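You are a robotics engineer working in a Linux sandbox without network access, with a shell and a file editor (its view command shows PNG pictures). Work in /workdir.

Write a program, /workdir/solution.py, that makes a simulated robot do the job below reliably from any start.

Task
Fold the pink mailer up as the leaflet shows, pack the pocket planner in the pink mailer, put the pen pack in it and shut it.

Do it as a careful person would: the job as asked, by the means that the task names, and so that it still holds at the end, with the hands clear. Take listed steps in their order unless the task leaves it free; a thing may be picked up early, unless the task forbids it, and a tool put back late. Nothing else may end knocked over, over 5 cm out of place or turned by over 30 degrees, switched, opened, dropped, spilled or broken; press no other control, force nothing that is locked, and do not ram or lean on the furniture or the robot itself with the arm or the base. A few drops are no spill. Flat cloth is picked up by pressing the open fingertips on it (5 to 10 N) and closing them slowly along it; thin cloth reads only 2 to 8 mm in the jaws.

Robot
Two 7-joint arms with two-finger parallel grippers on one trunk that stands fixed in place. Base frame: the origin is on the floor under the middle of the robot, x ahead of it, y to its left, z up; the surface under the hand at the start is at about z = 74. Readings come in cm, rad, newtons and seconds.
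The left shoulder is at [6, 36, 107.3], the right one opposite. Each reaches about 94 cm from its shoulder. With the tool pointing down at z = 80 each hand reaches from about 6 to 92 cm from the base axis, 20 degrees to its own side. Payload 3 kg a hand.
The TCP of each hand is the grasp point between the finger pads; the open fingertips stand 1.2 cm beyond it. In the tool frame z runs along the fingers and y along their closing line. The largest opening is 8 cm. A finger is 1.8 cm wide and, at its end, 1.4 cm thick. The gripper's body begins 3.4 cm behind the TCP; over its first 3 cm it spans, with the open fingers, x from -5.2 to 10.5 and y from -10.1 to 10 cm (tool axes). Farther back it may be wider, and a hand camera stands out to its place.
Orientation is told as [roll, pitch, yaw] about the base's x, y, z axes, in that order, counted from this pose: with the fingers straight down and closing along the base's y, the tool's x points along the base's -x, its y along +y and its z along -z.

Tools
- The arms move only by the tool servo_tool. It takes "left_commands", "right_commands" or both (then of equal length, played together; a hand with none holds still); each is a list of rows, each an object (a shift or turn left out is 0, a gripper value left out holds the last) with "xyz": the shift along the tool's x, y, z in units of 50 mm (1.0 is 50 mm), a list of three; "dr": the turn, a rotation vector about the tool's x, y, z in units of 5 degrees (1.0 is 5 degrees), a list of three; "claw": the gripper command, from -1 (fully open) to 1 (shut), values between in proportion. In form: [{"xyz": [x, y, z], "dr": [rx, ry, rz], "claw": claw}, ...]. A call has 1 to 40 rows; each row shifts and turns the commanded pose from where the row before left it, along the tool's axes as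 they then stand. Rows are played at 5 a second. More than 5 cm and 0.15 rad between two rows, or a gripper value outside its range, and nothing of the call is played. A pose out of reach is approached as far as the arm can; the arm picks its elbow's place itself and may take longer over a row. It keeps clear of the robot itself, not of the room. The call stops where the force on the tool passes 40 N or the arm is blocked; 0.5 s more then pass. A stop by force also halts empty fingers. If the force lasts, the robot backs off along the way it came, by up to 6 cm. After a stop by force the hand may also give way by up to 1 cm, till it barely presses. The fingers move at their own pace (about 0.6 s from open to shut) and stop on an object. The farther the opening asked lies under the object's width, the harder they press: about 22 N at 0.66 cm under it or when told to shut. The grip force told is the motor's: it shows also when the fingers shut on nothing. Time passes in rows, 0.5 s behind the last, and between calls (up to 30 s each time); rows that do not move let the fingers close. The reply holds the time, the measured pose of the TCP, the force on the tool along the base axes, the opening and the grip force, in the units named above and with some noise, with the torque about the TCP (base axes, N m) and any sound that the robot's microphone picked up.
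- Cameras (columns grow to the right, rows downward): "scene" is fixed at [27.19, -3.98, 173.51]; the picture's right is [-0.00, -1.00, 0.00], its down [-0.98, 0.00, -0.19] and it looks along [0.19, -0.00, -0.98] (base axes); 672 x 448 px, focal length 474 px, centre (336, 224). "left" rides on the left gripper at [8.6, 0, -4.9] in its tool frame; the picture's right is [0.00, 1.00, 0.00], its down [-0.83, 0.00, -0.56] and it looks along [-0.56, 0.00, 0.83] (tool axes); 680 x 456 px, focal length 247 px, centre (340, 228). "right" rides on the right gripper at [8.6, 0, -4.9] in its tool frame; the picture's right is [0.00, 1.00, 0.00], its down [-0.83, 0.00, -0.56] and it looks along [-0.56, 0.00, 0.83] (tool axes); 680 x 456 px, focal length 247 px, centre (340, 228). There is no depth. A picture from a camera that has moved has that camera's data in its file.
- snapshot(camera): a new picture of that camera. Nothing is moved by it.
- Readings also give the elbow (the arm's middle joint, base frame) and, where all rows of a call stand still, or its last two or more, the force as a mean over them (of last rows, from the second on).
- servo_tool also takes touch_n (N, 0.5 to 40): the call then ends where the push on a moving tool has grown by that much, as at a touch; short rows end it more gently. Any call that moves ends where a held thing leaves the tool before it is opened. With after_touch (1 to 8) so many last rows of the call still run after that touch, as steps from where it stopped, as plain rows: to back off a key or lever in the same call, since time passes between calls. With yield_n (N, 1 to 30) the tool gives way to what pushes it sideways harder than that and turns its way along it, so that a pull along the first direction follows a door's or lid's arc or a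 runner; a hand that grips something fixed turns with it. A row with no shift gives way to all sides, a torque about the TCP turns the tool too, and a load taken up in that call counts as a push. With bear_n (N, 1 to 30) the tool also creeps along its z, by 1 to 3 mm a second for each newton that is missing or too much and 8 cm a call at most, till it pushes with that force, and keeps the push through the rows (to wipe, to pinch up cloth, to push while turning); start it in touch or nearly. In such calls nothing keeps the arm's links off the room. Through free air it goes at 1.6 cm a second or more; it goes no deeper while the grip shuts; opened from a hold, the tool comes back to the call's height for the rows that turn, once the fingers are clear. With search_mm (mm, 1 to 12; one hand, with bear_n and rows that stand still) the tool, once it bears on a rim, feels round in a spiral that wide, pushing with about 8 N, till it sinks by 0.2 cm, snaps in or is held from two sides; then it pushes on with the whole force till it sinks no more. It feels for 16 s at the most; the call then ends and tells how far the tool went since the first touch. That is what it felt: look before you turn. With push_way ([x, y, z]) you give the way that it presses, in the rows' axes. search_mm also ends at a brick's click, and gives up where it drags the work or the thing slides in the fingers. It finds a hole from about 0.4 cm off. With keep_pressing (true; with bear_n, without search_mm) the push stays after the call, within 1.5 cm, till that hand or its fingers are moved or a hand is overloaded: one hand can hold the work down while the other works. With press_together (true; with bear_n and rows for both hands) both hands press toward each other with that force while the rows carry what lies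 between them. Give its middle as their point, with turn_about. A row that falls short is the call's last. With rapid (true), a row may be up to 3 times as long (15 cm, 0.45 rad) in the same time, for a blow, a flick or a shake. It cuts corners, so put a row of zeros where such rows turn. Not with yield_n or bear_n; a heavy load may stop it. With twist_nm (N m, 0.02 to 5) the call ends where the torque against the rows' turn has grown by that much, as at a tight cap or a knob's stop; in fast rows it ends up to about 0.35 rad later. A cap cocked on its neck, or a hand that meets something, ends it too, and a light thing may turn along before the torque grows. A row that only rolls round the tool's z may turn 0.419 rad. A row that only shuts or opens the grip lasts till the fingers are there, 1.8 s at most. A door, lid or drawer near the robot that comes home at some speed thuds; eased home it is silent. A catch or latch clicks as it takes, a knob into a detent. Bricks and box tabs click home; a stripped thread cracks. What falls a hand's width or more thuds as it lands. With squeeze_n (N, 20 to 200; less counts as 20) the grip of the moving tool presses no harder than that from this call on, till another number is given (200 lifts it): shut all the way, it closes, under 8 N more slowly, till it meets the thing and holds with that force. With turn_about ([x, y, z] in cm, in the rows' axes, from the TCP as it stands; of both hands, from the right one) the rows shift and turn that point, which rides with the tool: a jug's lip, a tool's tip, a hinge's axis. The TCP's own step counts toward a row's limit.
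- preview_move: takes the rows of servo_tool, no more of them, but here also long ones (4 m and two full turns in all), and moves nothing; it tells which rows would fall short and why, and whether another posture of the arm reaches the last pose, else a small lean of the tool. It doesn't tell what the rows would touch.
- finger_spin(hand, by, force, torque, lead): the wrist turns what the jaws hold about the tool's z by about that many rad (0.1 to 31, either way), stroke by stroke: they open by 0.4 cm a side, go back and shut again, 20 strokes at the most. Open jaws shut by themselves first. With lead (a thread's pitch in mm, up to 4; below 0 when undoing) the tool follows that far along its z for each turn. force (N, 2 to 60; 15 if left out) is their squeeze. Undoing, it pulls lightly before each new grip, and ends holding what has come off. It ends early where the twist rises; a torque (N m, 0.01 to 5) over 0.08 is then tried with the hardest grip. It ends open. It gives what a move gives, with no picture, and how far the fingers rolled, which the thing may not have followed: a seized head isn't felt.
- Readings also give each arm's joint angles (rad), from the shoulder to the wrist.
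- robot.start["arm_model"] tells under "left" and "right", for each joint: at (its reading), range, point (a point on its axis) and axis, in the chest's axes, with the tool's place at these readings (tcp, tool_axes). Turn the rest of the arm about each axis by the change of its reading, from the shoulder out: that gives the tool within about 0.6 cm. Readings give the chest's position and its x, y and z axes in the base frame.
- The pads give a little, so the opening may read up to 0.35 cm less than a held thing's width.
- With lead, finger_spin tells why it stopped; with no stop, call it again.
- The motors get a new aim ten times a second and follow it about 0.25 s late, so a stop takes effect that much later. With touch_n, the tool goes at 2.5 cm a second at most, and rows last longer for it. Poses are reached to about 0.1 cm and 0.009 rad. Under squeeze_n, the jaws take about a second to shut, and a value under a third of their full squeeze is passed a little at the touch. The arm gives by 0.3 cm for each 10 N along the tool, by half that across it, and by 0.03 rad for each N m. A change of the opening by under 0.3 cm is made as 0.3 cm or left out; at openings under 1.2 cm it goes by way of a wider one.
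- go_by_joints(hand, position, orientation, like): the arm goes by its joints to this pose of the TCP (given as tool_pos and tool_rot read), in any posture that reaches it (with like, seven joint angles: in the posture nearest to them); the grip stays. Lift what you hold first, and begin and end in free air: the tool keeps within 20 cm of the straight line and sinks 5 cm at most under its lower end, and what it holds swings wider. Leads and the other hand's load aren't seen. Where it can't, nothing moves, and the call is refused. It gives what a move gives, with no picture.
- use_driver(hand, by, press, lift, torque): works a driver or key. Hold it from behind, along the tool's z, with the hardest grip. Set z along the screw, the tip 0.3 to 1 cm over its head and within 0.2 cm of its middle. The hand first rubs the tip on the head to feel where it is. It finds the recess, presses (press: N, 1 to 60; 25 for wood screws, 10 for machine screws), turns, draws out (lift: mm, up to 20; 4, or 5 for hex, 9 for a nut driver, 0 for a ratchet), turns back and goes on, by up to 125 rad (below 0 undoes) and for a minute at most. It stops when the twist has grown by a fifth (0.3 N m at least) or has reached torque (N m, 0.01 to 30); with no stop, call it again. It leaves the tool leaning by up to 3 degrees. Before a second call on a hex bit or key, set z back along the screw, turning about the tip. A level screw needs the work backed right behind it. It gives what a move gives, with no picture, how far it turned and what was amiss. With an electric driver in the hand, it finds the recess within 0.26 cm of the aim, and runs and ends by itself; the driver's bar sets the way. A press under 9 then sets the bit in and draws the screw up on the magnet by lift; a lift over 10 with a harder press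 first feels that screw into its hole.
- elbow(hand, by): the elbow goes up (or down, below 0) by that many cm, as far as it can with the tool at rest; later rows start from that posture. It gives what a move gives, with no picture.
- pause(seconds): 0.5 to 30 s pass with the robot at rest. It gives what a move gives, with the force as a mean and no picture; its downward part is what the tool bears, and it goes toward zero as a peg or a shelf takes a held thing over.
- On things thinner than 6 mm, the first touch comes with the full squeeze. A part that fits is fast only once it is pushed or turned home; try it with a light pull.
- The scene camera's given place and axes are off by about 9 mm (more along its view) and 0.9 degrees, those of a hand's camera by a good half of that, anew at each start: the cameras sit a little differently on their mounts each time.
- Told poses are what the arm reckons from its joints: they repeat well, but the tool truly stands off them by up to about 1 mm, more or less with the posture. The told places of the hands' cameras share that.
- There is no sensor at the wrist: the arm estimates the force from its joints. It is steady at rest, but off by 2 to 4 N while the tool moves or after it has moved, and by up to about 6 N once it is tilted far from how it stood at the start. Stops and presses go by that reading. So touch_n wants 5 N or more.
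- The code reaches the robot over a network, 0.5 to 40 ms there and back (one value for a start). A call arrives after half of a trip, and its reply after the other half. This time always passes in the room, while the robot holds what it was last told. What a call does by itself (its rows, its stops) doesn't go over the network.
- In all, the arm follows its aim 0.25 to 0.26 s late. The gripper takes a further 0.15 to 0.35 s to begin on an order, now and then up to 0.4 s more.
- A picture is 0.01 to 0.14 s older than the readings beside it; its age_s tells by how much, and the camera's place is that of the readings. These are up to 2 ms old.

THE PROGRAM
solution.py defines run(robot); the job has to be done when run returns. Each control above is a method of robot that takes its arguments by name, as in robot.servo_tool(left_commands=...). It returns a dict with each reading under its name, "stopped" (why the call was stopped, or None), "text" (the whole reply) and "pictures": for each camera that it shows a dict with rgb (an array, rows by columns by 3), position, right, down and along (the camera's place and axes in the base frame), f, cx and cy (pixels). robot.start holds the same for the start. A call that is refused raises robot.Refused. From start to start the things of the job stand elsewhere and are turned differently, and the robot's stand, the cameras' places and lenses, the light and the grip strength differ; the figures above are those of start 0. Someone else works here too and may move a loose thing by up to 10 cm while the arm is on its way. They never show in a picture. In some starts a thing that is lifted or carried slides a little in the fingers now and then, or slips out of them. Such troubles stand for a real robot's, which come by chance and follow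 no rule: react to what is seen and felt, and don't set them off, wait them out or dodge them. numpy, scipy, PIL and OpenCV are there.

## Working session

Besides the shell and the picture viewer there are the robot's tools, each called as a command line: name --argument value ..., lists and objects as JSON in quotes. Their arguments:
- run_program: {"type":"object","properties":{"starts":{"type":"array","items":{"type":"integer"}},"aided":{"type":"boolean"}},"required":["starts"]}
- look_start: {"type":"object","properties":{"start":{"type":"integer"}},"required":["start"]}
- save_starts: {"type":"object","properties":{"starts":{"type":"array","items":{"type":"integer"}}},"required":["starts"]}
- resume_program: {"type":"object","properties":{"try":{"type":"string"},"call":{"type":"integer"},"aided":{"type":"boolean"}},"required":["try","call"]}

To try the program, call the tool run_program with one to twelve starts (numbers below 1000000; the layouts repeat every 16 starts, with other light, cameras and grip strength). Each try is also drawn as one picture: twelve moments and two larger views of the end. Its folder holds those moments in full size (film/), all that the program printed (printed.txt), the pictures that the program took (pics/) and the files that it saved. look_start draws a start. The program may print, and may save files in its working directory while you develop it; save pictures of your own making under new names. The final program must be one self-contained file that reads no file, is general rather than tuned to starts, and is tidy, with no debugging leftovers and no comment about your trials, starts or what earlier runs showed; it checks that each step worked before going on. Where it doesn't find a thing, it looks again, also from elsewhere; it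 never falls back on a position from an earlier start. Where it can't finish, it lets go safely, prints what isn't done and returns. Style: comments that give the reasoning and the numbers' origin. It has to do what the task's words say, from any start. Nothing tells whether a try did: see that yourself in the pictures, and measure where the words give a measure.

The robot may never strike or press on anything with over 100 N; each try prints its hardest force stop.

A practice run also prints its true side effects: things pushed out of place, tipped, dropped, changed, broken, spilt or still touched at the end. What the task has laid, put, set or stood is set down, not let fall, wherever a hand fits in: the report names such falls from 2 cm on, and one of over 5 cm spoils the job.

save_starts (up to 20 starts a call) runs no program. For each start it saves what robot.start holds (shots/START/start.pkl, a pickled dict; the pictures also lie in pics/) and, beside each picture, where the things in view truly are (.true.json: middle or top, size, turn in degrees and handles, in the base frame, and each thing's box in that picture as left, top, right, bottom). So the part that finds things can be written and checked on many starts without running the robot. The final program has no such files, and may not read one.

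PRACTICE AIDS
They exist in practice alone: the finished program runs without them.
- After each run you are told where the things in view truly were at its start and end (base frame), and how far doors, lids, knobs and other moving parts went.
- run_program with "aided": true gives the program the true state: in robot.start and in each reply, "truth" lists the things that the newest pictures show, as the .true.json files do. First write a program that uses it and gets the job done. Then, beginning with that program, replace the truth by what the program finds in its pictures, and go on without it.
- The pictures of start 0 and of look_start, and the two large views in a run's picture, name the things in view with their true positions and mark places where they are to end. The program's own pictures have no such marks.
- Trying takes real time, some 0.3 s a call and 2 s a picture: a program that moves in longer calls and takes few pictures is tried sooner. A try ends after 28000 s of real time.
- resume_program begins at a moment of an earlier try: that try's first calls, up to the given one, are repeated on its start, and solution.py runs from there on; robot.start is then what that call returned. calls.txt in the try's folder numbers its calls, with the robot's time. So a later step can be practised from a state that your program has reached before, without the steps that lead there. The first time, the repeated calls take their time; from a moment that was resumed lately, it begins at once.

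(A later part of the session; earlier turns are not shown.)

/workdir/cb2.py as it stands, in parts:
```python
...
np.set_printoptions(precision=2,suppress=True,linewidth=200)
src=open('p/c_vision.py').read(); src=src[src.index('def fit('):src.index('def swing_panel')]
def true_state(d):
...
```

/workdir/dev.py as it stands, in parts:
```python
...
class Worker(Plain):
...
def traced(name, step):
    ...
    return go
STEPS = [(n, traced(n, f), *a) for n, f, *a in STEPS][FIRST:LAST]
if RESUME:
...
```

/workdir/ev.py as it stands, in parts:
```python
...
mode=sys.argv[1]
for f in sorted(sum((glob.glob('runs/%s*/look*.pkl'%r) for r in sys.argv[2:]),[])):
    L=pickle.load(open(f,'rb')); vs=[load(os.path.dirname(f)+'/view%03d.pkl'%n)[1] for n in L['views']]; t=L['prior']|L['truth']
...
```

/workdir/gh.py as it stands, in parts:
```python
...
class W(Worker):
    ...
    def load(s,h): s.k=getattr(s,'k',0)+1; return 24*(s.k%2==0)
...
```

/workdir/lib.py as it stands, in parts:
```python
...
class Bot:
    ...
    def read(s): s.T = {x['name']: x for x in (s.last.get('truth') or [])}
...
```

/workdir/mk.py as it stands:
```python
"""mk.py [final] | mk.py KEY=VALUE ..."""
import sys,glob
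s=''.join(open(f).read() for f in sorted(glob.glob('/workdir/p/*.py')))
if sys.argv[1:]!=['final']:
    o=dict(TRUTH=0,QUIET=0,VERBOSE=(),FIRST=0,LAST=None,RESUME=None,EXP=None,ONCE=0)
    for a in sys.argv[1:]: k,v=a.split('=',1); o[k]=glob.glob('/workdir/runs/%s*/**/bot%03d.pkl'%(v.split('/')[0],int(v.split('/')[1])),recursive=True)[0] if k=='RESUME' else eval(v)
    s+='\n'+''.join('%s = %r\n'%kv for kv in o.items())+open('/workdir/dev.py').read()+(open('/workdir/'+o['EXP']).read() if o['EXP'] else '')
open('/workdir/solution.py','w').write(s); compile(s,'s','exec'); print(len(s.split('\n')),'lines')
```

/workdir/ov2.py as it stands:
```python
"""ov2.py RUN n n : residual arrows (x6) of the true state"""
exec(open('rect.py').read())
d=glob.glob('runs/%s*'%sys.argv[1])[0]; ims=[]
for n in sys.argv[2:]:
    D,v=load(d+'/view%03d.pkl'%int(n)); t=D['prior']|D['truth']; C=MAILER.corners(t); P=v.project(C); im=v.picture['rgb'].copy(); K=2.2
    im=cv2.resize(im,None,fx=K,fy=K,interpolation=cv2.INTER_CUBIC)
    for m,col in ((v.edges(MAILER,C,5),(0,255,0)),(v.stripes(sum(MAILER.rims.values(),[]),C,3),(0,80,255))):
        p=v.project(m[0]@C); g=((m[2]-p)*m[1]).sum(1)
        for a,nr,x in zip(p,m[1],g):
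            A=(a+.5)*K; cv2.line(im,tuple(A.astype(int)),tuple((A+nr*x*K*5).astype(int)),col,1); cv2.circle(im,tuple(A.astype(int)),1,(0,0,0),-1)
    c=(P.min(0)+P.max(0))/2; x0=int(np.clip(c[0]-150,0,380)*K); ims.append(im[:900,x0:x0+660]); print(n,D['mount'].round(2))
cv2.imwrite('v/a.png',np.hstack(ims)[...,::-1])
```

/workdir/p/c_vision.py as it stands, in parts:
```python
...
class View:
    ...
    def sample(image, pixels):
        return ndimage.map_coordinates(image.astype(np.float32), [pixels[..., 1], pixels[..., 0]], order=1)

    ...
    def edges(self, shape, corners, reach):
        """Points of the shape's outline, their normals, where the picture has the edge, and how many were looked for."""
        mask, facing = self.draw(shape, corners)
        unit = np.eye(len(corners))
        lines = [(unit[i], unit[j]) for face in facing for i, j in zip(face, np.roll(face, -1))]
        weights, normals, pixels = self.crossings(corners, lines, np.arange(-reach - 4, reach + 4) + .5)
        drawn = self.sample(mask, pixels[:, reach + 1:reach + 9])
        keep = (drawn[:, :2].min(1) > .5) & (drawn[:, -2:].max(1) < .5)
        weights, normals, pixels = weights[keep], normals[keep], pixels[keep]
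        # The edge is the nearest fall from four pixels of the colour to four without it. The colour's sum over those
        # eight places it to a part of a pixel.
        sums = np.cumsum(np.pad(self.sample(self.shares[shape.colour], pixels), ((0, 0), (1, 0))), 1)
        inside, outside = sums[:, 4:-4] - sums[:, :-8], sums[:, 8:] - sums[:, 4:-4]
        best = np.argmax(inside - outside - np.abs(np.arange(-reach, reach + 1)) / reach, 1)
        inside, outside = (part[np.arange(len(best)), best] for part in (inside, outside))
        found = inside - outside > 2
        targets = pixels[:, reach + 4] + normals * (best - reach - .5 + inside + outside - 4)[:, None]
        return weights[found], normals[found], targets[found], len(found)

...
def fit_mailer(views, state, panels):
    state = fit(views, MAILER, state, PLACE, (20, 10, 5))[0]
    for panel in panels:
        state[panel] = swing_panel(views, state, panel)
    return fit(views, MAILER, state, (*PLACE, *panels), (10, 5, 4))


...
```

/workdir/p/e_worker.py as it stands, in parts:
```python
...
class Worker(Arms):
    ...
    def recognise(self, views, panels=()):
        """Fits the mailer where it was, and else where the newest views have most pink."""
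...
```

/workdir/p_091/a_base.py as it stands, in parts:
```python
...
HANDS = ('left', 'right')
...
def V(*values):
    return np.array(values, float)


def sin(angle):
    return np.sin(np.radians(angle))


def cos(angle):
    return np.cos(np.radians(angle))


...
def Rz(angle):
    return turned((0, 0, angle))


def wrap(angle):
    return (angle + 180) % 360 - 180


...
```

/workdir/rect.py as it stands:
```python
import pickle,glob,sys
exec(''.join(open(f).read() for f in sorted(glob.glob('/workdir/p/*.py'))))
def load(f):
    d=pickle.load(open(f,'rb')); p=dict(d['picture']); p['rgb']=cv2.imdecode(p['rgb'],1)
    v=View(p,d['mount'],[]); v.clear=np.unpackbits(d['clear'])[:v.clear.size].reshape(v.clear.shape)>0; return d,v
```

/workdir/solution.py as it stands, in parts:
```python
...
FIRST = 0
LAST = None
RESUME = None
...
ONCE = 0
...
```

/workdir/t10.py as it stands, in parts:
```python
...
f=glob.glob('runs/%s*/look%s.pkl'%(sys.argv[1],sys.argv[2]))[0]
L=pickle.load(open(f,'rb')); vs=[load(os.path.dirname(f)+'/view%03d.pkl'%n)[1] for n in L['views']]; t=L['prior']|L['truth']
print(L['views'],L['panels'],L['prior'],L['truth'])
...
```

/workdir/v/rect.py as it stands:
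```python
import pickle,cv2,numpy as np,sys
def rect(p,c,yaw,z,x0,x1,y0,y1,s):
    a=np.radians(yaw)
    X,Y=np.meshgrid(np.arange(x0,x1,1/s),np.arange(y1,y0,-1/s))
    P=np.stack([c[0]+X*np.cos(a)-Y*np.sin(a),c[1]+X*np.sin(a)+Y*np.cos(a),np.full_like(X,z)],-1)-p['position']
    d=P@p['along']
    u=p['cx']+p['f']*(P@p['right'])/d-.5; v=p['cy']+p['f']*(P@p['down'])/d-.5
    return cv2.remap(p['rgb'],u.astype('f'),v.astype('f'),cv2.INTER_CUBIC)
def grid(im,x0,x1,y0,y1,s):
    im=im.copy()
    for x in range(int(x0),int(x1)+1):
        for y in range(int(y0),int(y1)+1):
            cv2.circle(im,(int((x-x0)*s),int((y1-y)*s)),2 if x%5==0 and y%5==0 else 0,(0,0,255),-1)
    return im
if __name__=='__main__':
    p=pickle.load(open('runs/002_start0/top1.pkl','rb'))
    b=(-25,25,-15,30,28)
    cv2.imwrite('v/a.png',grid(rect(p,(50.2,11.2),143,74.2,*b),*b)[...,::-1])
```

```bash
cd /workdir; head -3 runs/097_start97/calls.txt; sed -n 430,434p runs/097_start97/calls.txt | cut -c1-200; head -4 runs/095_start13/calls.txt | cut -c1-200;  sed -n 226,230p runs/095_start13/calls.txt | cut -c1-200; ls runs/097_start97 | grep -v 'view\|look' | tr '\n' ' '; du -sh runs; df -h . | tail -1
```

```text
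1 1.7 s go_by_joints
2 2.9 s go_by_joints
3 2.9 s snapshot
430 775.9 s servo_tool
431 778.0 s servo_tool
432 778.9 s go_by_joints
433 781.5 s go_by_joints
434 782.7 s servo_tool
1 1.7 s go_by_joints
2 3.2 s go_by_joints
3 3.3 s snapshot
4 6.4 s go_by_joints
226 419.0 s go_by_joints
227 419.0 s snapshot
228 419.9 s go_by_joints
229 419.9 s snapshot
230 421.7 s go_by_joints
bot030.pkl bot081.pkl bot114.pkl bot140.pkl bot161.pkl bot189.pkl bot208.pkl bot217.pkl bot237.pkl bot246.pkl bot283.pkl bot320.pkl bot326.pkl bot348.pkl bot372.pkl bot399.pkl bot414.pkl bot431.pkl bot455.pkl bot474.pkl bot487.pkl bot500.pkl calls.txt film film.png pics printed.txt solution.py 1.3G	runs
/dev/vda        252G  2.7G   79G   4% /
```

View /workdir/runs/097_start98/film.png

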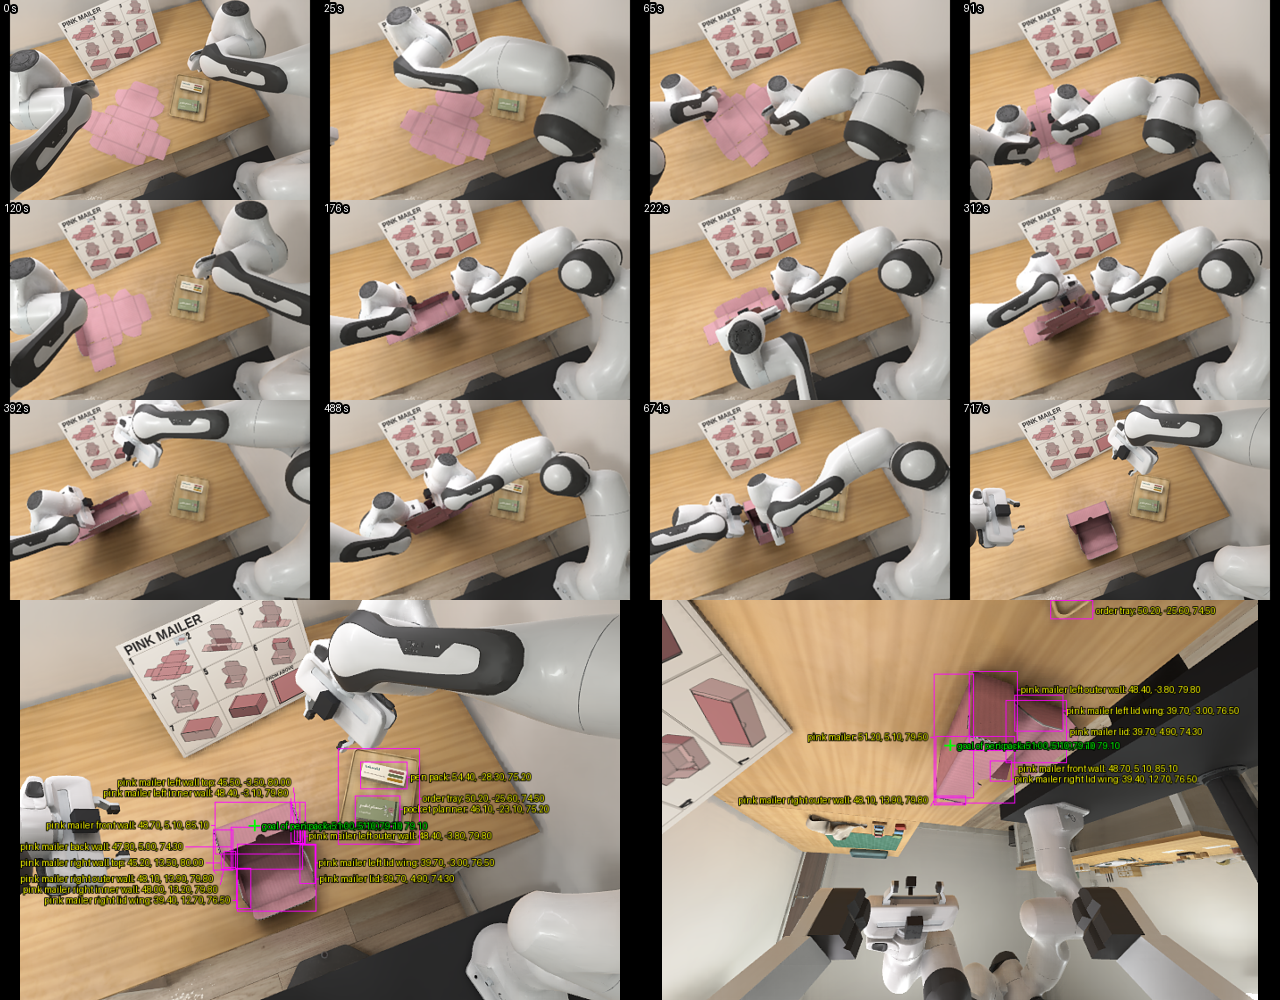

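```bash
cd /workdir && python - <<'E'
s=open('dev.py').read()
a=s.index('STEPS = [(n, traced')
s=s[:a]+'''ALL = [(n, traced(n, f), *a) for n, f, *a in STEPS]
_run, _print = run, print
def print(*a):
    with open('trace.txt', 'a') as f: _print(*a, file=f)
    if str(a[0]).startswith(('Trouble', 'Not done', 'The mailer', '  OVERRIDE')): _print(*[str(x)[:110] for x in a])
def run(robot):
    import glob, re, os
    global STEPS
    first, t = 0, robot.start['time_s']
    if t > 1:
        for d in sorted(glob.glob('/workdir/runs/*'))[::-1]:
            for f in glob.glob(d + '/bot*.pkl'):
                n = int(f[-7:-4]); L = [l.split() for l in open(d + '/calls.txt') if l.split()[0] == str(n)] if os.path.exists(d + '/calls.txt') else []
                if L and abs(float(L[0][1]) - t) < .11:
                    old = pickle.load(open(f, 'rb'))
                    if all(np.linalg.norm(old['aim'][h][0] - robot.start[h + '_tool_pos']) < 2 for h in HANDS): break
            else: continue
            break
        else: raise SystemError('no saved state')
        lines = open(d + ('/trace.txt' if os.path.exists(d + '/trace.txt') else '/printed.txt')).read().split('\\n')
        i = [k for k, l in enumerate(lines) if re.match(r'\\w.* #\\d+-%d( |$)' % n, l)][0]
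        name = lines[i].split(' #')[0]; again = any(l.startswith('Trouble while ' + name) for l in lines[i + 1:i + 3])
        first = [x[0] for x in ALL].index(name) + (not again) if FIRST is None else FIRST
        _init = Worker.__init__
        def _again(s, robot): _init(s, robot); s.__dict__.update(old); s.n = n
        Worker.__init__ = _again; print('resumed', f, first)
    STEPS = ALL[first:first + COUNT if COUNT else LAST]
    if COUNT or LAST:
        def once(bot, *a): raise SystemError('end')
        STEPS.append(('end', once))
    try: _run(robot)
    except SystemError: pass
if ONCE:
    def stand_back(bot): raise SystemError('first trouble')
'''
open('dev.py','w').write(s)
s=open('mk.py').read()
s=s.replace("FIRST=0,LAST=None,RESUME=None","FIRST=None,LAST=None,COUNT=None").replace("""o[k]=glob.glob('/workdir/runs/%s*/**/bot%03d.pkl'%(v.split('/')[0],int(v.split('/')[1])),recursive=True)[0] if k=='RESUME' else eval(v)""","o[k]=eval(v)")
open('mk.py','w').write(s)
E
python mk.py TRUTH=2 QUIET=0 COUNT=1 ONCE=1 "VERBOSE=('',)"
```

```text
1439 lines
```

resume_program --try "097_start97" --call 431 --aided true

```text
start 97: the program ran to its end; ended at 818 s after 24 calls; force stops 3, the hardest at 42 N; side effects: none; picture: runs/098_start97/film.png
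truly, at the start (base frame, cm): pink mailer middle [54.0, 7.7, 74.1], turned 6.0 degrees; pocket planner middle [54.4, -24.8, 75.2], turned -108.0 degrees; pink mailer inside top [54.0, 8.1, 74.3], turned 6.0 degrees; pen pack middle [63.6, -28.1, 75.2], turned -113.0 degrees; order tray middle [58.9, -26.4, 74.5], turned -110.0 degrees; pink mailer right back ear middle [63.9, 17.1, 74.1], turned to 0.0 degrees (shut 90.0, open 0.0); pink mailer right wall top middle [69.0, 9.4, 74.1], turned to 0.0 degrees (shut 90.0, open 0.0); pink mailer right outer wall middle [65.8, 9.1, 74.1], turned to -0.0 degrees (shut 90.0, open 0.0); pink mailer right inner wall middle [72.2, 9.8, 74.1], turned to 0.0 degrees (shut 90.0, open 0.0); pink mailer right lid wing middle [62.0, 25.3, 74.1], turned to 0.0 degrees (shut 90.0, open 0.0); pink mailer back wall middle [53.1, 16.1, 74.1], turned to -0.0 degrees (shut 90.0, open 0.0); pink mailer right front ear middle [65.7, 0.8, 74.1], turned to -0.0 degrees (shut 90.0, open 0.0); pink mailer lid middle [52.2, 24.2, 74.1], turned to -0.0 degrees (shut 90.0, open 0.0); pink mailer front wall middle [54.9, -0.5, 74.1], turned to 0.0 degrees (shut 90.0, open 0.0); pink mailer tuck flap middle [51.3, 32.0, 74.1], turned to -0.0 degrees (shut 90.0, open 0.0); pink mailer left back ear middle [42.3, 14.7, 74.1], turned to 0.0 degrees (shut 90.0, open 0.0)
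truly, at the end (base frame, cm): pink mailer middle [58.5, 2.7, 74.2], turned 106.0 degrees; pocket planner middle [57.0, 2.3, 75.1], turned -78.0 degrees; pink mailer inside top [58.1, 2.5, 74.3], turned 106.0 degrees; pen pack middle [56.3, 2.9, 76.8], turned -77.0 degrees; pink mailer left lid wing middle [58.3, -5.5, 85.0], turned to 88.0 degrees (shut 90.0, open 0.0); pink mailer tuck flap middle [57.1, 2.3, 91.1], turned to 66.0 degrees (shut 90.0, open 0.0); pink mailer right lid wing middle [53.9, 9.6, 85.0], turned to 83.6 degrees (shut 90.0, open 0.0); pink mailer lid middle [54.1, 1.4, 85.2], turned to 6.4 degrees (shut 90.0, open 0.0); pink mailer left wall top middle [60.8, -5.5, 80.1], turned to 88.6 degrees (shut 90.0, open 0.0); pink mailer right wall top middle [56.1, 10.8, 80.0], turned to 94.9 degrees (shut 90.0, open 0.0); pink mailer left outer wall middle [60.9, -5.9, 77.1], turned to 89.5 degrees (shut 90.0, open 0.0); pink mailer left inner wall middle [60.7, -5.2, 77.2], turned to 90.7 degrees (shut 90.0, open 0.0); pink mailer right outer wall middle [56.0, 11.2, 77.1], turned to 89.6 degrees (shut 90.0, open 0.0); pink mailer right inner wall middle [56.2, 10.5, 77.1], turned to 85.4 degrees (shut 90.0, open 0.0); pink mailer back wall middle [53.3, 1.2, 77.1], turned to 91.3 degrees (shut 90.0, open 0.0); order tray middle [58.9, -26.4, 74.5], turned -110.0 degrees
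truly, parts that move: pink mailer right back ear turns from 90 (shut) to 0 (open) degrees: 0 at the start, -27.8 to 154.4 on the way, 89.5 at the end; pink mailer right wall top turns from 90 (shut) to 0 (open) degrees: 0 at the start, -0.2 to 96.7 on the way, 94.9 at the end; pink mailer right outer wall turns from 90 (shut) to 0 (open) degrees: -0 at the start, -1.9 to 90.4 on the way, 89.6 at the end; pink mailer right inner wall turns from 90 (shut) to 0 (open) degrees: 0 at the start, -0.4 to 107.6 on the way, 85.4 at the end; pink mailer right lid wing turns from 90 (shut) to 0 (open) degrees: 0 at the start, -0.7 to 143.3 on the way, 83.6 at the end; pink mailer back wall turns from 90 (shut) to 0 (open) degrees: -0 at the start, -0 to 148.2 on the way, 91.3 at the end; pink mailer right front ear turns from 90 (shut) to 0 (open) degrees: -0 at the start, -11.8 to 157.4 on the way, 89.5 at the end; pink mailer lid turns from 90 (shut) to 0 (open) degrees: -0 at the start, -88.7 to 36.1 on the way, 6.4 at the end
```

resume_program --try "097_start98" --call 342 --aided true

```text
start 98: the program ran to its end; ended at 689 s after 27 calls; force stops 3, the hardest at 40 N; side effects: none; picture: runs/099_start98/film.png
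truly, at the start (base frame, cm): pink mailer middle [44.0, 10.1, 74.1], turned -131.0 degrees; pocket planner middle [46.1, -23.1, 75.2], turned -120.0 degrees; pink mailer inside top [44.3, 9.8, 74.3], turned -131.0 degrees; pen pack middle [54.4, -28.3, 75.2], turned -125.0 degrees; order tray middle [50.2, -25.6, 74.5], turned -122.0 degrees; pink mailer left outer wall middle [51.8, 18.9, 74.1], turned to -0.0 degrees (shut 90.0, open 0.0); pink mailer left wall top middle [54.0, 21.4, 74.1], turned to 0.0 degrees (shut 90.0, open 0.0); pink mailer left inner wall middle [56.1, 23.8, 74.1], turned to 0.0 degrees (shut 90.0, open 0.0); pink mailer left front ear middle [45.0, 23.6, 74.1], turned to -0.0 degrees (shut 90.0, open 0.0); pink mailer left back ear middle [57.3, 12.8, 74.1], turned to 0.0 degrees (shut 90.0, open 0.0); pink mailer front wall middle [37.7, 15.6, 74.1], turned to 0.0 degrees (shut 90.0, open 0.0); pink mailer back wall middle [50.3, 4.5, 74.1], turned to -0.0 degrees (shut 90.0, open 0.0); pink mailer left lid wing middle [62.9, 6.5, 74.1], turned to 0.0 degrees (shut 90.0, open 0.0); pink mailer right lid wing middle [49.9, -8.3, 74.1], turned to 0.0 degrees (shut 90.0, open 0.0); pink mailer lid middle [56.4, -0.9, 74.1], turned to -0.0 degrees (shut 90.0, open 0.0); pink mailer tuck flap middle [62.2, -6.1, 74.1], turned to -0.0 degrees (shut 90.0, open 0.0)
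truly, at the end (base frame, cm): pink mailer middle [54.2, 5.4, 74.1], turned 91.0 degrees; pocket planner middle [46.1, -23.1, 75.2], turned -120.0 degrees; pink mailer inside top [53.8, 5.4, 74.3], turned 91.0 degrees; pen pack middle [54.4, -28.3, 75.2], turned -125.0 degrees; pink mailer left lid wing middle [46.1, -2.7, 85.0], turned to 85.8 degrees (shut 90.0, open 0.0); pink mailer right lid wing middle [45.7, 13.0, 85.0], turned to 86.8 degrees (shut 90.0, open 0.0); pink mailer left wall top middle [54.4, -3.1, 80.1], turned to 88.6 degrees (shut 90.0, open 0.0); pink mailer right wall top middle [54.0, 13.9, 80.1], turned to 89.1 degrees (shut 90.0, open 0.0); pink mailer left outer wall middle [54.5, -3.5, 77.1], turned to 89.5 degrees (shut 90.0, open 0.0); pink mailer left inner wall middle [54.4, -2.8, 77.2], turned to 90.7 degrees (shut 90.0, open 0.0); pink mailer right outer wall middle [54.0, 14.2, 77.1], turned to 89.5 degrees (shut 90.0, open 0.0); pink mailer right inner wall middle [54.0, 13.5, 77.2], turned to 90.2 degrees (shut 90.0, open 0.0); pink mailer tuck flap middle [41.2, 5.0, 89.1], turned to 66.2 degrees (shut 90.0, open 0.0); pink mailer lid middle [44.6, 5.1, 83.3], turned to -50.7 degrees (shut 90.0, open 0.0); pink mailer front wall middle [59.6, 5.5, 77.1], turned to 90.1 degrees (shut 90.0, open 0.0); order tray middle [50.2, -25.6, 74.5], turned -122.0 degrees
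truly, parts that move: pink mailer left outer wall turns from 90 (shut) to 0 (open) degrees: -0 at the start, -0.5 to 90.4 on the way, 89.5 at the end; pink mailer left wall top turns from 90 (shut) to 0 (open) degrees: 0 at the start, -0.4 to 99.4 on the way, 88.6 at the end; pink mailer left inner wall turns from 90 (shut) to 0 (open) degrees: 0 at the start, 0 to 109.2 on the way, 90.7 at the end; pink mailer left front ear turns from 90 (shut) to 0 (open) degrees: -0 at the start, -19.3 to 159 on the way, 89.5 at the end; pink mailer left back ear turns from 90 (shut) to 0 (open) degrees: 0 at the start, -22.5 to 160.9 on the way, 89.5 at the end; pink mailer front wall turns from 90 (shut) to 0 (open) degrees: 0 at the start, -20 to 145.2 on the way, 90.1 at the end; pink mailer back wall turns from 90 (shut) to 0 (open) degrees: -0 at the start, -0 to 146.1 on the way, 89.1 at the end; pink mailer left lid wing turns from 90 (shut) to 0 (open) degrees: 0 at the start, -1.5 to 147.5 on the way, 85.8 at the end
```

resume_program --try "097_start100" --call 343 --aided true

```text
start 100: the program crashed; ended at 625 s after 0 calls; force stops 1, the hardest at 40 N; side effects: none; picture: runs/100_start100/film.png
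truly, at the start (base frame, cm): pink mailer middle [53.8, 14.5, 74.1], turned -131.0 degrees; pocket planner middle [44.9, -30.7, 75.2], turned -99.0 degrees; pink mailer inside top [54.1, 14.2, 74.3], turned -131.0 degrees; pen pack middle [54.6, -32.5, 75.2], turned -104.0 degrees; order tray middle [49.6, -31.6, 74.5], turned -101.0 degrees; pink mailer left back ear middle [67.1, 17.2, 74.1], turned to 0.0 degrees (shut 90.0, open 0.0); pink mailer back wall middle [60.1, 8.9, 74.1], turned to -0.0 degrees (shut 90.0, open 0.0); pink mailer left lid wing middle [72.8, 10.9, 74.1], turned to 0.0 degrees (shut 90.0, open 0.0); pink mailer left outer wall middle [61.6, 23.3, 74.1], turned to -0.0 degrees (shut 90.0, open 0.0); pink mailer left wall top middle [63.8, 25.8, 74.1], turned to 0.0 degrees (shut 90.0, open 0.0); pink mailer lid middle [66.2, 3.5, 74.1], turned to -0.0 degrees (shut 90.0, open 0.0); pink mailer left inner wall middle [65.9, 28.2, 74.1], turned to 0.0 degrees (shut 90.0, open 0.0); pink mailer left front ear middle [54.8, 28.1, 74.1], turned to -0.0 degrees (shut 90.0, open 0.0); pink mailer tuck flap middle [72.1, -1.6, 74.1], turned to -0.0 degrees (shut 90.0, open 0.0); pink mailer front wall middle [47.6, 20.0, 74.1], turned to 0.0 degrees (shut 90.0, open 0.0); pink mailer right lid wing middle [59.7, -3.9, 74.1], turned to 0.0 degrees (shut 90.0, open 0.0)
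truly, at the end (base frame, cm): pink mailer middle [54.6, 4.4, 74.1], turned 89.0 degrees; pink mailer inside top [54.2, 4.4, 74.3], turned 89.0 degrees; pen pack middle [54.6, -32.5, 75.2], turned -104.0 degrees; pink mailer left inner wall middle [54.5, -5.3, 80.7], turned to 47.0 degrees (shut 90.0, open 0.0); pink mailer left lid wing middle [46.1, -3.4, 85.0], turned to 83.7 degrees (shut 90.0, open 0.0); pink mailer left wall top middle [54.4, -8.0, 79.1], turned to 55.6 degrees (shut 90.0, open 0.0); pink mailer right lid wing middle [46.3, 12.3, 85.0], turned to 87.6 degrees (shut 90.0, open 0.0); pink mailer right wall top middle [54.7, 13.0, 80.1], turned to 83.9 degrees (shut 90.0, open 0.0); pink mailer left front ear middle [57.5, -4.1, 77.0], turned to 89.2 degrees (shut 90.0, open 0.0); pink mailer left outer wall middle [54.5, -6.3, 76.4], turned to 50.7 degrees (shut 90.0, open 0.0); pink mailer right outer wall middle [54.7, 13.3, 77.1], turned to 89.5 degrees (shut 90.0, open 0.0); pink mailer right inner wall middle [54.7, 12.6, 77.2], turned to 95.4 degrees (shut 90.0, open 0.0); pink mailer left back ear middle [51.4, -4.1, 77.0], turned to 88.7 degrees (shut 90.0, open 0.0); pink mailer right back ear middle [51.6, 13.0, 77.0], turned to 89.5 degrees (shut 90.0, open 0.0); pink mailer tuck flap middle [41.4, 4.6, 89.0], turned to 66.6 degrees (shut 90.0, open 0.0); pink mailer lid middle [44.9, 4.5, 83.3], turned to -50.2 degrees (shut 90.0, open 0.0)
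truly, parts that move: pink mailer left back ear turns from 90 (shut) to 0 (open) degrees: 0 at the start, -25.4 to 159.2 on the way, 88.7 at the end; pink mailer back wall turns from 90 (shut) to 0 (open) degrees: -0 at the start, -0 to 147.1 on the way, 88.3 at the end; pink mailer left lid wing turns from 90 (shut) to 0 (open) degrees: 0 at the start, -1.9 to 148.6 on the way, 83.7 at the end; pink mailer left outer wall turns from 90 (shut) to 0 (open) degrees: -0 at the start, -0.6 to 90.3 on the way, 50.7 at the end; pink mailer left wall top turns from 90 (shut) to 0 (open) degrees: 0 at the start, -0.3 to 99.4 on the way, 55.6 at the end; pink mailer lid turns from 90 (shut) to 0 (open) degrees: -0 at the start, -87 to 1.7 on the way, -50.2 at the end; pink mailer left inner wall turns from 90 (shut) to 0 (open) degrees: 0 at the start, 0 to 87 on the way, 47 at the end; pink mailer left front ear turns from 90 (shut) to 0 (open) degrees: -0 at the start, -14.8 to 160.1 on the way, 89.2 at the end
Traceback (most recent call last):
  File "solution.py", line 1423, in run
    else: raise SystemError('no saved state')
          ^^^^^^^^^^^^^^^^^^^^^^^^^^^^^^^^^^^
SystemError: no saved state
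```

```bash
cd /workdir; for d in $(ls -d runs/* | tail -3); do echo $d; cat $d/trace.txt; done
```

```text
runs/098_start97
resumed /workdir/runs/097_start97/bot431.pkl 16
   #434 L[18.1 -4.6 27.5] F[4 -2 0] g8.00 R[-18.2 -4.6 27.5] F[0 1 0] g7.96 M[-0.1 -0.1 0.1] 1 t0 W-=88 T-=89 T=66 L=-51 I-=91 O-=90 b-=90 f-=90 W+=83 B=89 F=90 T+=89 f+=90 O+=90 I+=90 b+=90
   #438 L[17.0 -0.0 13.1] F[3 -2 -3] g6.19 R[-18.2 -4.4 27.5] F[-0 1 0] g7.96 M[-0.1 -0.1 0.1] 0 t0 
   #440 L[8.9 -0.0 6.9] F[5 -1 -0] g6.19 R[-18.2 -4.4 27.5] F[1 -1 -0] g7.96 M[-0.1 -0.1 0.1] 0 t0 
   #441 L[9.0 0.0 5.8] F[4 -1 -1] g6.19 R[-18.2 -4.4 27.5] F[0 0 -1] g7.96 M[-0.1 -0.1 0.1] 0 t0 
   #442 L[9.0 0.0 5.7] F[5 -1 10] g6.21 R[-18.2 -4.4 27.5] F[0 0 -0] g7.96 M[-0.1 -0.1 0.1] 0 t0 
   #443 L[9.1 -0.0 5.5] F[8 0 20] g6.21 R[-18.2 -4.4 27.5] F[0 0 -0] g7.96 M[-0.1 -0.1 0.1] 0 t0 
   #445 L[9.1 -0.1 5.5] F[8 -0 18] g6.21 R[-3.0 16.2 20.7] F[1 -1 0] g0.00 M[-0.1 -0.2 0.1] 0 t0 
  MOVED 446 pocket planner [53.4, 3.6, 75.1] [56.6, 2.2, 75.1]
  MOVED 446 pen pack [53.0, 4.3, 76.8] [56.0, 2.8, 76.8]
   #446 L[8.9 0.0 4.8] F[4 -1 -2] g6.19 R[-2.9 -1.0 10.7] F[0 5 14] g0.00 M[-1.3 -4.1 0.1] 19 t0 L=31 T+=95 I+=85
   #448 L[9.0 0.0 4.8] F[4 -1 -1] g6.19 R[-8.0 -8.0 22.0] F[1 1 0] g0.00 M[-1.2 -4.5 0.2] 18 t0 L=6
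   #449 L[18.1 3.0 17.9] F[3 -1 -2] g6.19 R[-8.0 -8.0 21.9] F[0 -1 -1] g0.00 M[-1.2 -4.5 0.2] 18 t0 
   #451 L[18.1 -4.6 27.5] F[5 -0 0] g8.00 R[-8.0 -8.0 21.9] F[1 0 0] g0.00 M[-1.2 -4.5 0.2] 18 t0 
   #453 L[18.1 -4.6 27.5] F[2 -1 0] g8.00 R[-18.1 -4.6 27.5] F[1 0 2] g7.96 M[-1.2 -4.5 0.2] 18 t0 
  look 455 True [-0.13  0.12 -0.07] L 11/6
raising the lid #432-455 
runs/099_start98
resumed /workdir/runs/097_start98/bot342.pkl 13
   #348 L[17.0 0.0 13.0] F[1 0 1] g6.16 R[-18.1 -4.6 27.5] F[-1 1 1] g7.96 M[-0.1 -0.2 0.1] 0 t0 W+=87 W-=86 T+=89 T-=89 f+=90 O+=90 f-=90 I+=90 O-=90 I-=91 b+=90 B=90 F=90
   #350 L[8.9 0.0 6.9] F[2 2 -1] g6.16 R[-18.1 -4.6 27.5] F[-0 1 1] g7.96 M[-0.1 -0.2 0.1] 0 t0 
   #351 L[9.0 -0.0 5.9] F[2 2 6] g6.16 R[-18.1 -4.6 27.5] F[-0 1 1] g7.96 M[-0.1 -0.2 0.1] 0 t0 
   #352 L[9.0 -0.0 5.8] F[4 4 18] g6.16 R[-18.1 -4.5 27.5] F[-0 1 1] g7.96 M[-0.1 -0.2 0.1] 0 t0 
   #353 L[9.0 -0.0 5.7] F[5 4 21] g6.16 R[-18.1 -4.5 27.5] F[-0 1 1] g7.96 M[-0.1 -0.2 0.1] 0 t0 
   #355 L[9.0 -0.1 5.7] F[6 4 20] g6.16 R[-1.5 4.7 26.7] F[-1 0 0] g3.98 M[-0.1 -0.2 0.1] 0 t0 
   #356 L[9.0 -0.1 5.7] F[5 4 20] g6.16 R[-1.5 5.0 18.7] F[0 1 2] g3.98 M[-0.1 -0.2 0.1] 0 t0 
   #357 L[9.0 -0.1 5.7] F[5 4 20] g6.16 R[-1.5 5.0 18.7] F[-0 1 2] g0.27 M[-0.1 -0.2 0.1] 0 t0 
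   #358 L[9.1 -0.1 5.6] F[5 3 17] g6.16 R[-1.5 14.9 8.1] F[1 3 6] g0.27 M[-0.2 -0.2 0.1] 0 t0 T=118 L=-88 B=88 b-=90
   #360 L[9.1 -0.1 5.5] F[6 2 15] g6.16 R[-1.5 13.1 14.6] F[-1 -0 -1] g0.27 M[-0.3 -0.2 0.2] -1 t0 T=68 L=-51
   #361 L[9.0 -0.1 5.5] F[5 2 15] g6.16 R[-1.5 13.1 14.6] F[1 0 -1] g2.96 M[-0.3 -0.2 0.1] -1 t0 
   #362 L[9.0 -0.1 5.5] F[5 2 15] g6.16 R[-1.5 10.6 23.3] F[-0 1 1] g2.96 M[-0.3 -0.2 0.1] -1 t0 
   #363 L[18.0 3.0 17.9] F[2 0 0] g6.16 R[-1.5 10.6 23.2] F[0 0 1] g2.96 M[-0.4 -0.1 0.1] -1 t0 
   #365 L[18.1 -4.6 27.5] F[-0 0 0] g7.96 R[-1.5 10.6 23.2] F[1 1 1] g2.96 M[-0.4 -0.1 0.1] -1 t0 
   #367 L[18.1 -4.6 27.5] F[1 -0 1] g7.96 R[-18.2 -4.5 27.5] F[1 2 -0] g8.00 M[-0.4 -0.1 0.1] -1 t0 
folding the tuck #343-369 
runs/100_start100cat: runs/100_start100/trace.txt: No such file or directory
```

```bash
cd /workdir && head -32 runs/097_start97/printed.txt | cut -c1-150; python ev.py nq 097_start98 097_start103 097_start102 097_start101
```

```text
finding the things #1-30  depth 92.5 18.0 [ 0.24  0.1   0.16  0.1  -0.29  0.69] [-0.43 -0.43  0.45  0.16 -0.26  0.75]
  NOTE 81 STOP stopped in row 2 (right hand): the force on the tool passed its limit at 40 N (the reading
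raising the front wall #31-81 
Trouble while raising the front wall: stopped in row 2 (right hand): the force on the tool passed its limit at 40 N (the readings are from after the s
raising the front wall #88-114 F=4
Trouble while raising the front wall: front stands at 4 degrees.
raising the front wall #115-140 F=68
raising the back wall #141-161 B=69 F=89
creasing the walls #162-189 b+=-11 B=86 F=82 b-=-11
  REFUSED 201 go_by_joints was refused: it found no way there; nothing moved  [38.23 31.12 86.82] [-2.03  1.16  1.35  2.9  -1.14  0.67 -0.93] [-0.   -
folding the left back ear #190-208 b+=86 B=78 F=90
folding the left front ear #209-217 f+=88
folding the right back ear #218-237 b-=89
folding the right front ear #238-246 f-=90
  NOTE 273 STOP stopped in row 5 (left hand): the force on the tool passed its limit at 42 N (the readings
  NOTE 274 STOP stopped in row 3 (left hand): the force on the tool passed its limit at 40 N (the readings
  NOTE 278 heard: click, click
folding the left side wall #247-283 b+=90 T+=90 O+=90 I+=90 B=88
  NOTE 314 heard: click, click
folding the right side wall #284-320 O-=90 T-=89 I-=91
setting the box by the tray #321-326 
bending the wings #327-348 W+=61 W-=59
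creasing the wings #349-372 W+=84 W-=88
folding the tuck #373-399 L=-51 T=66
packing the pocket planner #400-414 
   pocket planner [-0.43  0.58  1.1 ] 0 t0 pen pack [-31.75 -10.99   1.2 ] -21 t0
packing the pen pack #415-431 
   pocket planner [-0.36  0.54  1.1 ] 1 t0 pen pack [0.21 1.07 2.8 ] 2 t0
  MOVED 446 pocket planner [53.4, 3.6, 75.1] [56.6, 2.3, 75.1]
  MOVED 446 pen pack [53.0, 4.3, 76.8] [55.9, 2.9, 76.8]
raising the lid #432-455 T+=95 I+=85 B=91 L=6
  REFUSED 472 go_by_joints was refused: it found no way there; nothing moved  [47.92  3.88 90.69] [ 1.19  0.32 -0.44  2.12 -0.29  0.98  0.8 ] [ 0.44 -
097_start101 156 folding the left b 2 0.85 [-0.09 -0.03  0.34] L 4/0 1.1s
097_start101 180 folding the left f 1 0.96 [-0.2  -0.06 -0.53] f+ 94/89 0.6s
097_start101 200 folding the right  1 0.97 [-0.03 -0.11  0.53] b- 94/89 0.4s
097_start101 209 folding the right  1 0.97 [-0.06 -0.07  0.8 ] f- 95/90 0.4s
097_start101 211 folding the left s 1 0.97 [-0.02 -0.1   0.67] F 84/90 0.4s
097_start101 255 folding the right  1 0.96 [-0.15 -0.07 -0.47] F 83/90 L 5/0 0.4s
097_start101 427 raising the lid 2 0.79 [-0.13 -0.01  0.26] 2.5s
097_start102 141 creasing the walls 2 0.86 [-0.15 -0.09  0.51] L 5/1 1.0s
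097_start102 145 folding the left b 2 0.90 [-0.13 -0.11  0.51] L 5/1 0.9s
097_start102 152 folding the left b 1 0.95 [-0.2  -0.14  0.04] L 5/1 0.6s
097_start102 160 folding the left b 1 0.96 [-0.29 -0.22  0.03] L 4/1 0.6s
097_start102 162 folding the left f 1 0.93 [-0.22 -0.18  0.18] L 5/1 0.6s
097_start102 169 folding the left f 1 0.97 [-0.33 -0.21 -0.24] L 5/1 0.6s
097_start102 171 folding the right  1 0.97 [-0.16 -0.15  0.31] F 84/90 B 74/78 L 5/1 0.6s
097_start102 181 folding the right  1 0.96 [-0.11 -0.13  0.35] L 5/0 0.5s
097_start102 189 folding the right  1 0.96 [-0.04 -0.28  0.12] b- 94/88 0.6s
097_start102 191 folding the right  1 0.97 [-0.06 -0.27  0.28] 0.6s
097_start102 198 folding the right  1 0.98 [-0.05 -0.26  0.29] f- 97/89 0.6s
097_start102 200 folding the left s 1 0.98 [-0.04 -0.25  0.2 ] 0.6s
097_start102 210 folding the left s 1 0.97 [-0.26 -0.25 -0.23] B 74/78 L 5/0 0.5s
097_start102 239 folding the right  1 0.95 [-0.21 -0.23 -0.81] B 84/88 L 5/-1 0.7s
097_start102 249 folding the right  1 0.99 [ 0.02 -0.35  0.16] 0.5s
097_start102 369 packing the pocket 1 0.70 [-2.82 -5.16 15.42] 0.9s
097_start103 078 raising the front  1 0.63 [-0.16  0.04  0.87] 0.6s
097_start103 096 raising the front  1 0.64 [-0.01 -0.22  0.09] 0.6s
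097_start98/ 098 raising the back w 1 0.96 [-0.16  0.16 -0.07] L 4/0 0.4s
097_start98/ 137 creasing the walls 2 0.85 [-0.09  0.07 -0.19] B 82/85 L 6/0 1.2s
097_start98/ 164 creasing the walls 2 0.68 [-0.19  0.07 -0.19] L 6/0 3.2s
097_start98/ 168 folding the left b 2 0.66 [0. 0. 0.] 3.1s
097_start98/ 175 folding the left b 1 0.85 [-0.18 -0.02 -0.5 ] L 4/0 0.6s
097_start98/ 183 folding the left b 1 0.89 [-0.19  0.06 -0.43] b+ 91/87 0.7s
097_start98/ 192 folding the left f 1 0.96 [-0.23 -0.06 -0.5 ] f+ 94/89 0.7s
097_start98/ 204 folding the right  1 0.78 [-0.25  0.17  0.58] 1.5s
097_start98/ 212 folding the right  1 0.82 [-0.19  0.07  0.23] b- 95/90 0.6s
097_start98/ 221 folding the right  1 0.96 [-0.25  0.21  0.46] f- 93/89 0.4s
097_start98/ 223 folding the left s 1 0.97 [-0.13  0.11  0.23] F 85/90 0.4s
097_start98/ 257 folding the right  1 0.96 [-0.15 -0.06 -0.66] F 83/90 L 5/-1 0.4s
097_start98/ 267 folding the right  1 0.96 [-0.2   0.16  0.07] L 3/-1 0.3s
097_start98/ 369 folding the tuck 2 0.08 [2.92 0.75 1.01] L -51/-6 T 66/55 2.0s
097_start98/ 373 folding the tuck 2 0.53 [0. 0. 0.] 2.0s
097_start98/ 383 folding the tuck 2 0.54 [0. 0. 0.] 2.8s
```

```bash
cd /workdir && python ov2.py 097_start98 163 164
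```

```text
163 [-0.33 -0.46  0.14  0.02 -0.13 -1.36]
164 [-0.1  -0.21  0.17 -0.23  0.09  1.47]
```

View /workdir/v/a.png

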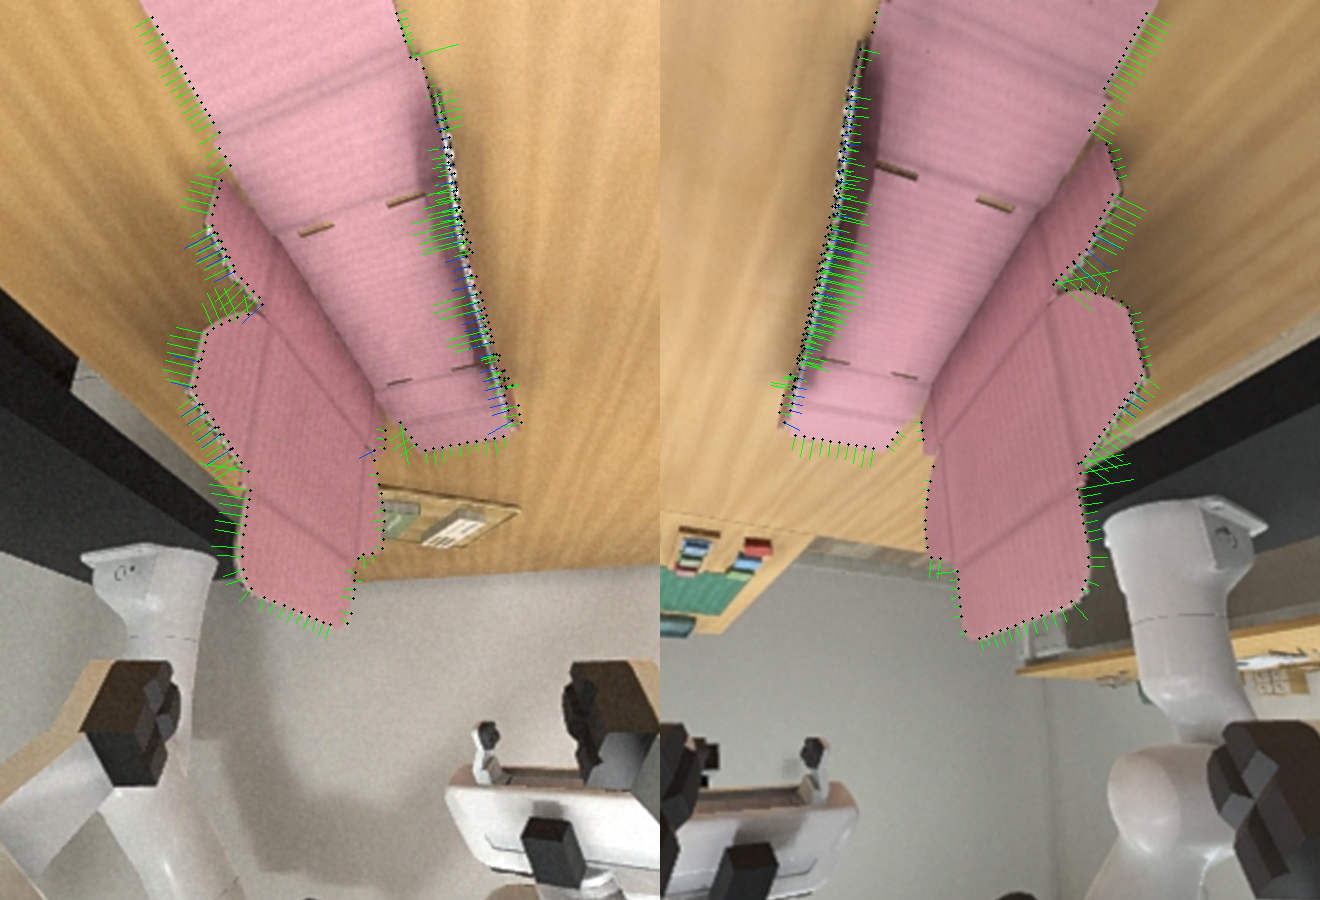

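```bash
cd /workdir && python - <<'E'
def sub(f,a,b,n=1):
    s=open(f).read(); assert s.count(a)>=1,(f,a); open(f,'w').write(s.replace(a,b) if n==0 else s.replace(a,b,n))
c='p/c_vision.py'
sub(c,"""        drawn = self.sample(mask, pixels[:, reach + 1:reach + 9])
        keep = (drawn[:, :2].min(1) > .5) & (drawn[:, -2:].max(1) < .5)""","""        drawn = self.sample(mask, pixels[:, reach + 1:reach + 12])
        keep = (drawn[:, :2].min(1) > .5) & (drawn[:, -5:].max(1) < .5)""")
E
cat > ev2.py <<'E'
"""ev2.py runs... : error statistics by step, box frame"""
exec(open('rect.py').read())
import os,collections
from multiprocessing import Pool
np.set_printoptions(precision=2,suppress=True,linewidth=200)
def short(k): return k[0].upper() if isinstance(k, str) else {'front ear': 'f', 'back ear': 'b', 'outer': 'O', 'top': 'T', 'inner': 'I', 'wing': 'W'}[k[0]]
def one(f):
    L=pickle.load(open(f,'rb')); D=[load(os.path.dirname(f)+'/view%03d.pkl'%n) for n in L['views']]; t=L['prior']|L['truth']
    if np.hypot(t['x']-L['prior']['x'],t['y']-L['prior']['y'])>2.5: return
    st,ag=fit_mailer([d[1] for d in D],dict(L['prior']),L['panels'])
    e=Rz(-t['yaw'])@V(st['x']-t['x'],st['y']-t['y'],wrap(st['yaw']-t['yaw']))
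    return L['step'].replace('folding the ','').replace('right ','').replace('left ','').replace('front ear','ear').replace('back ear','ear')[:18]+' '+''.join(d[0]['hand'][0] for d in D),ag,e,[(short(k),st[k]-t.get(k,0)) for k in L['panels']],f
if __name__=='__main__':
    fs=sorted(sum((glob.glob('runs/%s*/look*.pkl'%r) for r in sys.argv[1:]),[])); G=collections.defaultdict(list)
    for r in Pool(2).map(one,fs):
        if r: G[r[0]].append(r[1:])
    for k,v in G.items():
        P=collections.defaultdict(list)
        for r in v:
            for a,b in r[2]: P[a].append(b)
        E=np.array([r[1] for r in v]); A=np.array([r[0] for r in v])
        print(k,len(v),'ag %.2f/%.2f'%(np.median(A),A.min()),np.median(E,0),'max',np.abs(E).max(0),*['%s %.0f(%.0f..%.0f)'%(a,np.median(b),min(b),max(b)) for a,b in P.items()])
E
time python ev2.py 097
```

```text
raising the front  l 35 ag 0.95/0.63 [ 0.02 -0.01 -0.01] max [0.15 0.17 0.43] F -0(-1..1)
raising the back w l 6 ag 0.95/0.92 [ 0.08 -0.02  0.02] max [0.14 0.08 0.2 ] F -0(-1..0)
raising the back w r 6 ag 0.95/0.94 [0.03 0.06 0.39] max [0.28 0.16 0.74] B -2(-3..-1) L 3(2..4)
creasing the walls lr 7 ag 0.84/0.69 [-0.    0.08  0.22] max [0.14 0.17 0.51] F -0(-1..-0) B -3(-4..-2) L 4(3..6)
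ear rl 6 ag 0.83/0.66 [-0.03  0.1   0.32] max [0.13 0.14 0.51] F -0(-1..0) B -3(-4..-2) L 4(3..5)
ear l 30 ag 0.96/0.84 [-0.03  0.18 -0.42] max [0.25 0.35 0.69] B -2(-4..1) L 3(-0..5) b 2(0..4) f 2(-0..5) F -2(-6..1)
ear r 24 ag 0.95/0.78 [0.03 0.07 0.41] max [0.27 0.23 0.8 ] B -1(-3..0) L 2(0..4) b 2(-1..5) f 2(0..8)
side wall r 12 ag 0.96/0.94 [0.03 0.05 0.33] max [0.34 0.18 0.79] F -6(-6..1) B -2(-4..-0) L 2(1..5)
side wall l 12 ag 0.96/0.95 [-0.05  0.17 -0.38] max [0.24 0.29 0.79] B -3(-4..-1) L 4(2..6) F -7(-8..-2)
bending the wings lr 6 ag 0.92/0.82 [0.02 0.11 0.08] max [0.16 0.14 0.43] L 1(1..1) W 0(-1..1)
creasing the wings lr 12 ag 0.92/0.80 [0.02 0.12 0.22] max [0.17 0.18 0.82] L 2(1..3) W 2(-1..3) T -0(-2..1)
tuck lr 13 ag 0.92/0.14 [0.01 0.07 0.14] max [0.2  0.44 0.63] L 1(-86..2) T -0(-70..2)
packing the pocket l 8 ag 0.92/0.83 [-0.13  0.15 -0.25] max [0.25 0.22 0.52] L 1(0..2)
packing the pen pa l 2 ag 0.90/0.90 [-0.02  0.18 -0.4 ] max [0.18 0.22 0.52] L 1(0..2)
raising the lid lr 3 ag 0.89/0.79 [0.04 0.13 0.21] max [0.15 0.15 0.24] L 1(1..3) T 2(0..2)
real	0m49.728s
user	1m34.909s
sys	0m0.206s
```

```bash
cd /workdir && cat > ev3.py <<'E'
"""ev3.py runs... : recognise from moved priors; agreement of right and wrong fits"""
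exec(open('rect.py').read())
import os
from multiprocessing import Pool
np.set_printoptions(precision=2,suppress=True,linewidth=200)
def short(k): return k[0].upper() if isinstance(k, str) else {'front ear': 'f', 'back ear': 'b', 'outer': 'O', 'top': 'T', 'inner': 'I', 'wing': 'W'}[k[0]]
def one(f):
    rng=np.random.default_rng(sum(map(ord,f))*7+int(f[-7:-4]))
    L=pickle.load(open(f,'rb')); vs=[load(os.path.dirname(f)+'/view%03d.pkl'%n)[1] for n in L['views']]; t=L['prior']|L['truth']
    b=Worker.__new__(Worker); b.state=dict(L['prior'])
    a=rng.uniform(0,360); r=rng.uniform(1,10); b.state['x']+=r*cos(a); b.state['y']+=r*sin(a); b.state['yaw']+=rng.uniform(-25,25)
    ok=b.recognise(vs,L['panels']); st=b.state
    e=V(st['x']-t['x'],st['y']-t['y'],wrap(st['yaw']-t['yaw'])/3); bad=['%s %.0f/%.0f'%(short(k),st.get(k,0),t.get(k,0)) for k in L['panels'] if abs(st.get(k,0)-t.get(k,0))>9]
    if not ok or np.abs(e).max()>.5 or bad: print(f[5:17],f[-7:-4],L['step'][:22],len(vs),ok,'%.2f'%b.agreement,e,*bad,flush=True)
if __name__=='__main__':
    fs=sorted(sum((glob.glob('runs/%s*/look*.pkl'%r) for r in sys.argv[1:]),[])); Pool(2).map(one,fs); print(len(fs))
E
time python ev3.py 097; python ov2.py 097_start102 369 312
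```

```text
097_start101 163 folding the left back  1 True 0.92 [-0.17 -0.15 -0.2 ] b 0/-10
097_start101 171 folding the left back  1 True 0.97 [-0.12  0.11 -0.1 ] b 71/88
097_start102 198 folding the right fron 1 True 0.84 [-0.02 -0.45  0.07] f 49/89
097_start103 078 raising the front wall 1 False 0.62 [-1.78 -1.89  6.45]
097_start103 096 raising the front wall 1 False 0.64 [-2.41 -7.79  2.69]
097_start97/ 200 folding the left back  1 True 0.86 [-0.27  0.14 -0.09] L 10/0 b 0/-11
097_start98/ 369 folding the tuck 2 False 0.08 [ 1.68  4.27 -1.53] L -51/-6 T 66/55
097_start98/ 164 creasing the walls 2 False 0.68 [-7.48 -1.33 -2.5 ]
097_start98/ 373 folding the tuck 2 False 0.54 [-5.87  4.13  1.68]
097_start98/ 168 folding the left back  2 False 0.67 [-5.3  -3.63 -8.03]
097_start98/ 383 folding the tuck 2 False 0.54 [-0.28  4.47 -0.93]
189
369 [ 0.3   0.14  0.48 -0.48  0.03 -0.27]
312 [-0.24  0.1  -0.58  0.65 -0.2  -0.64]
real	1m21.042s
user	2m38.871s
sys	0m0.248s
```

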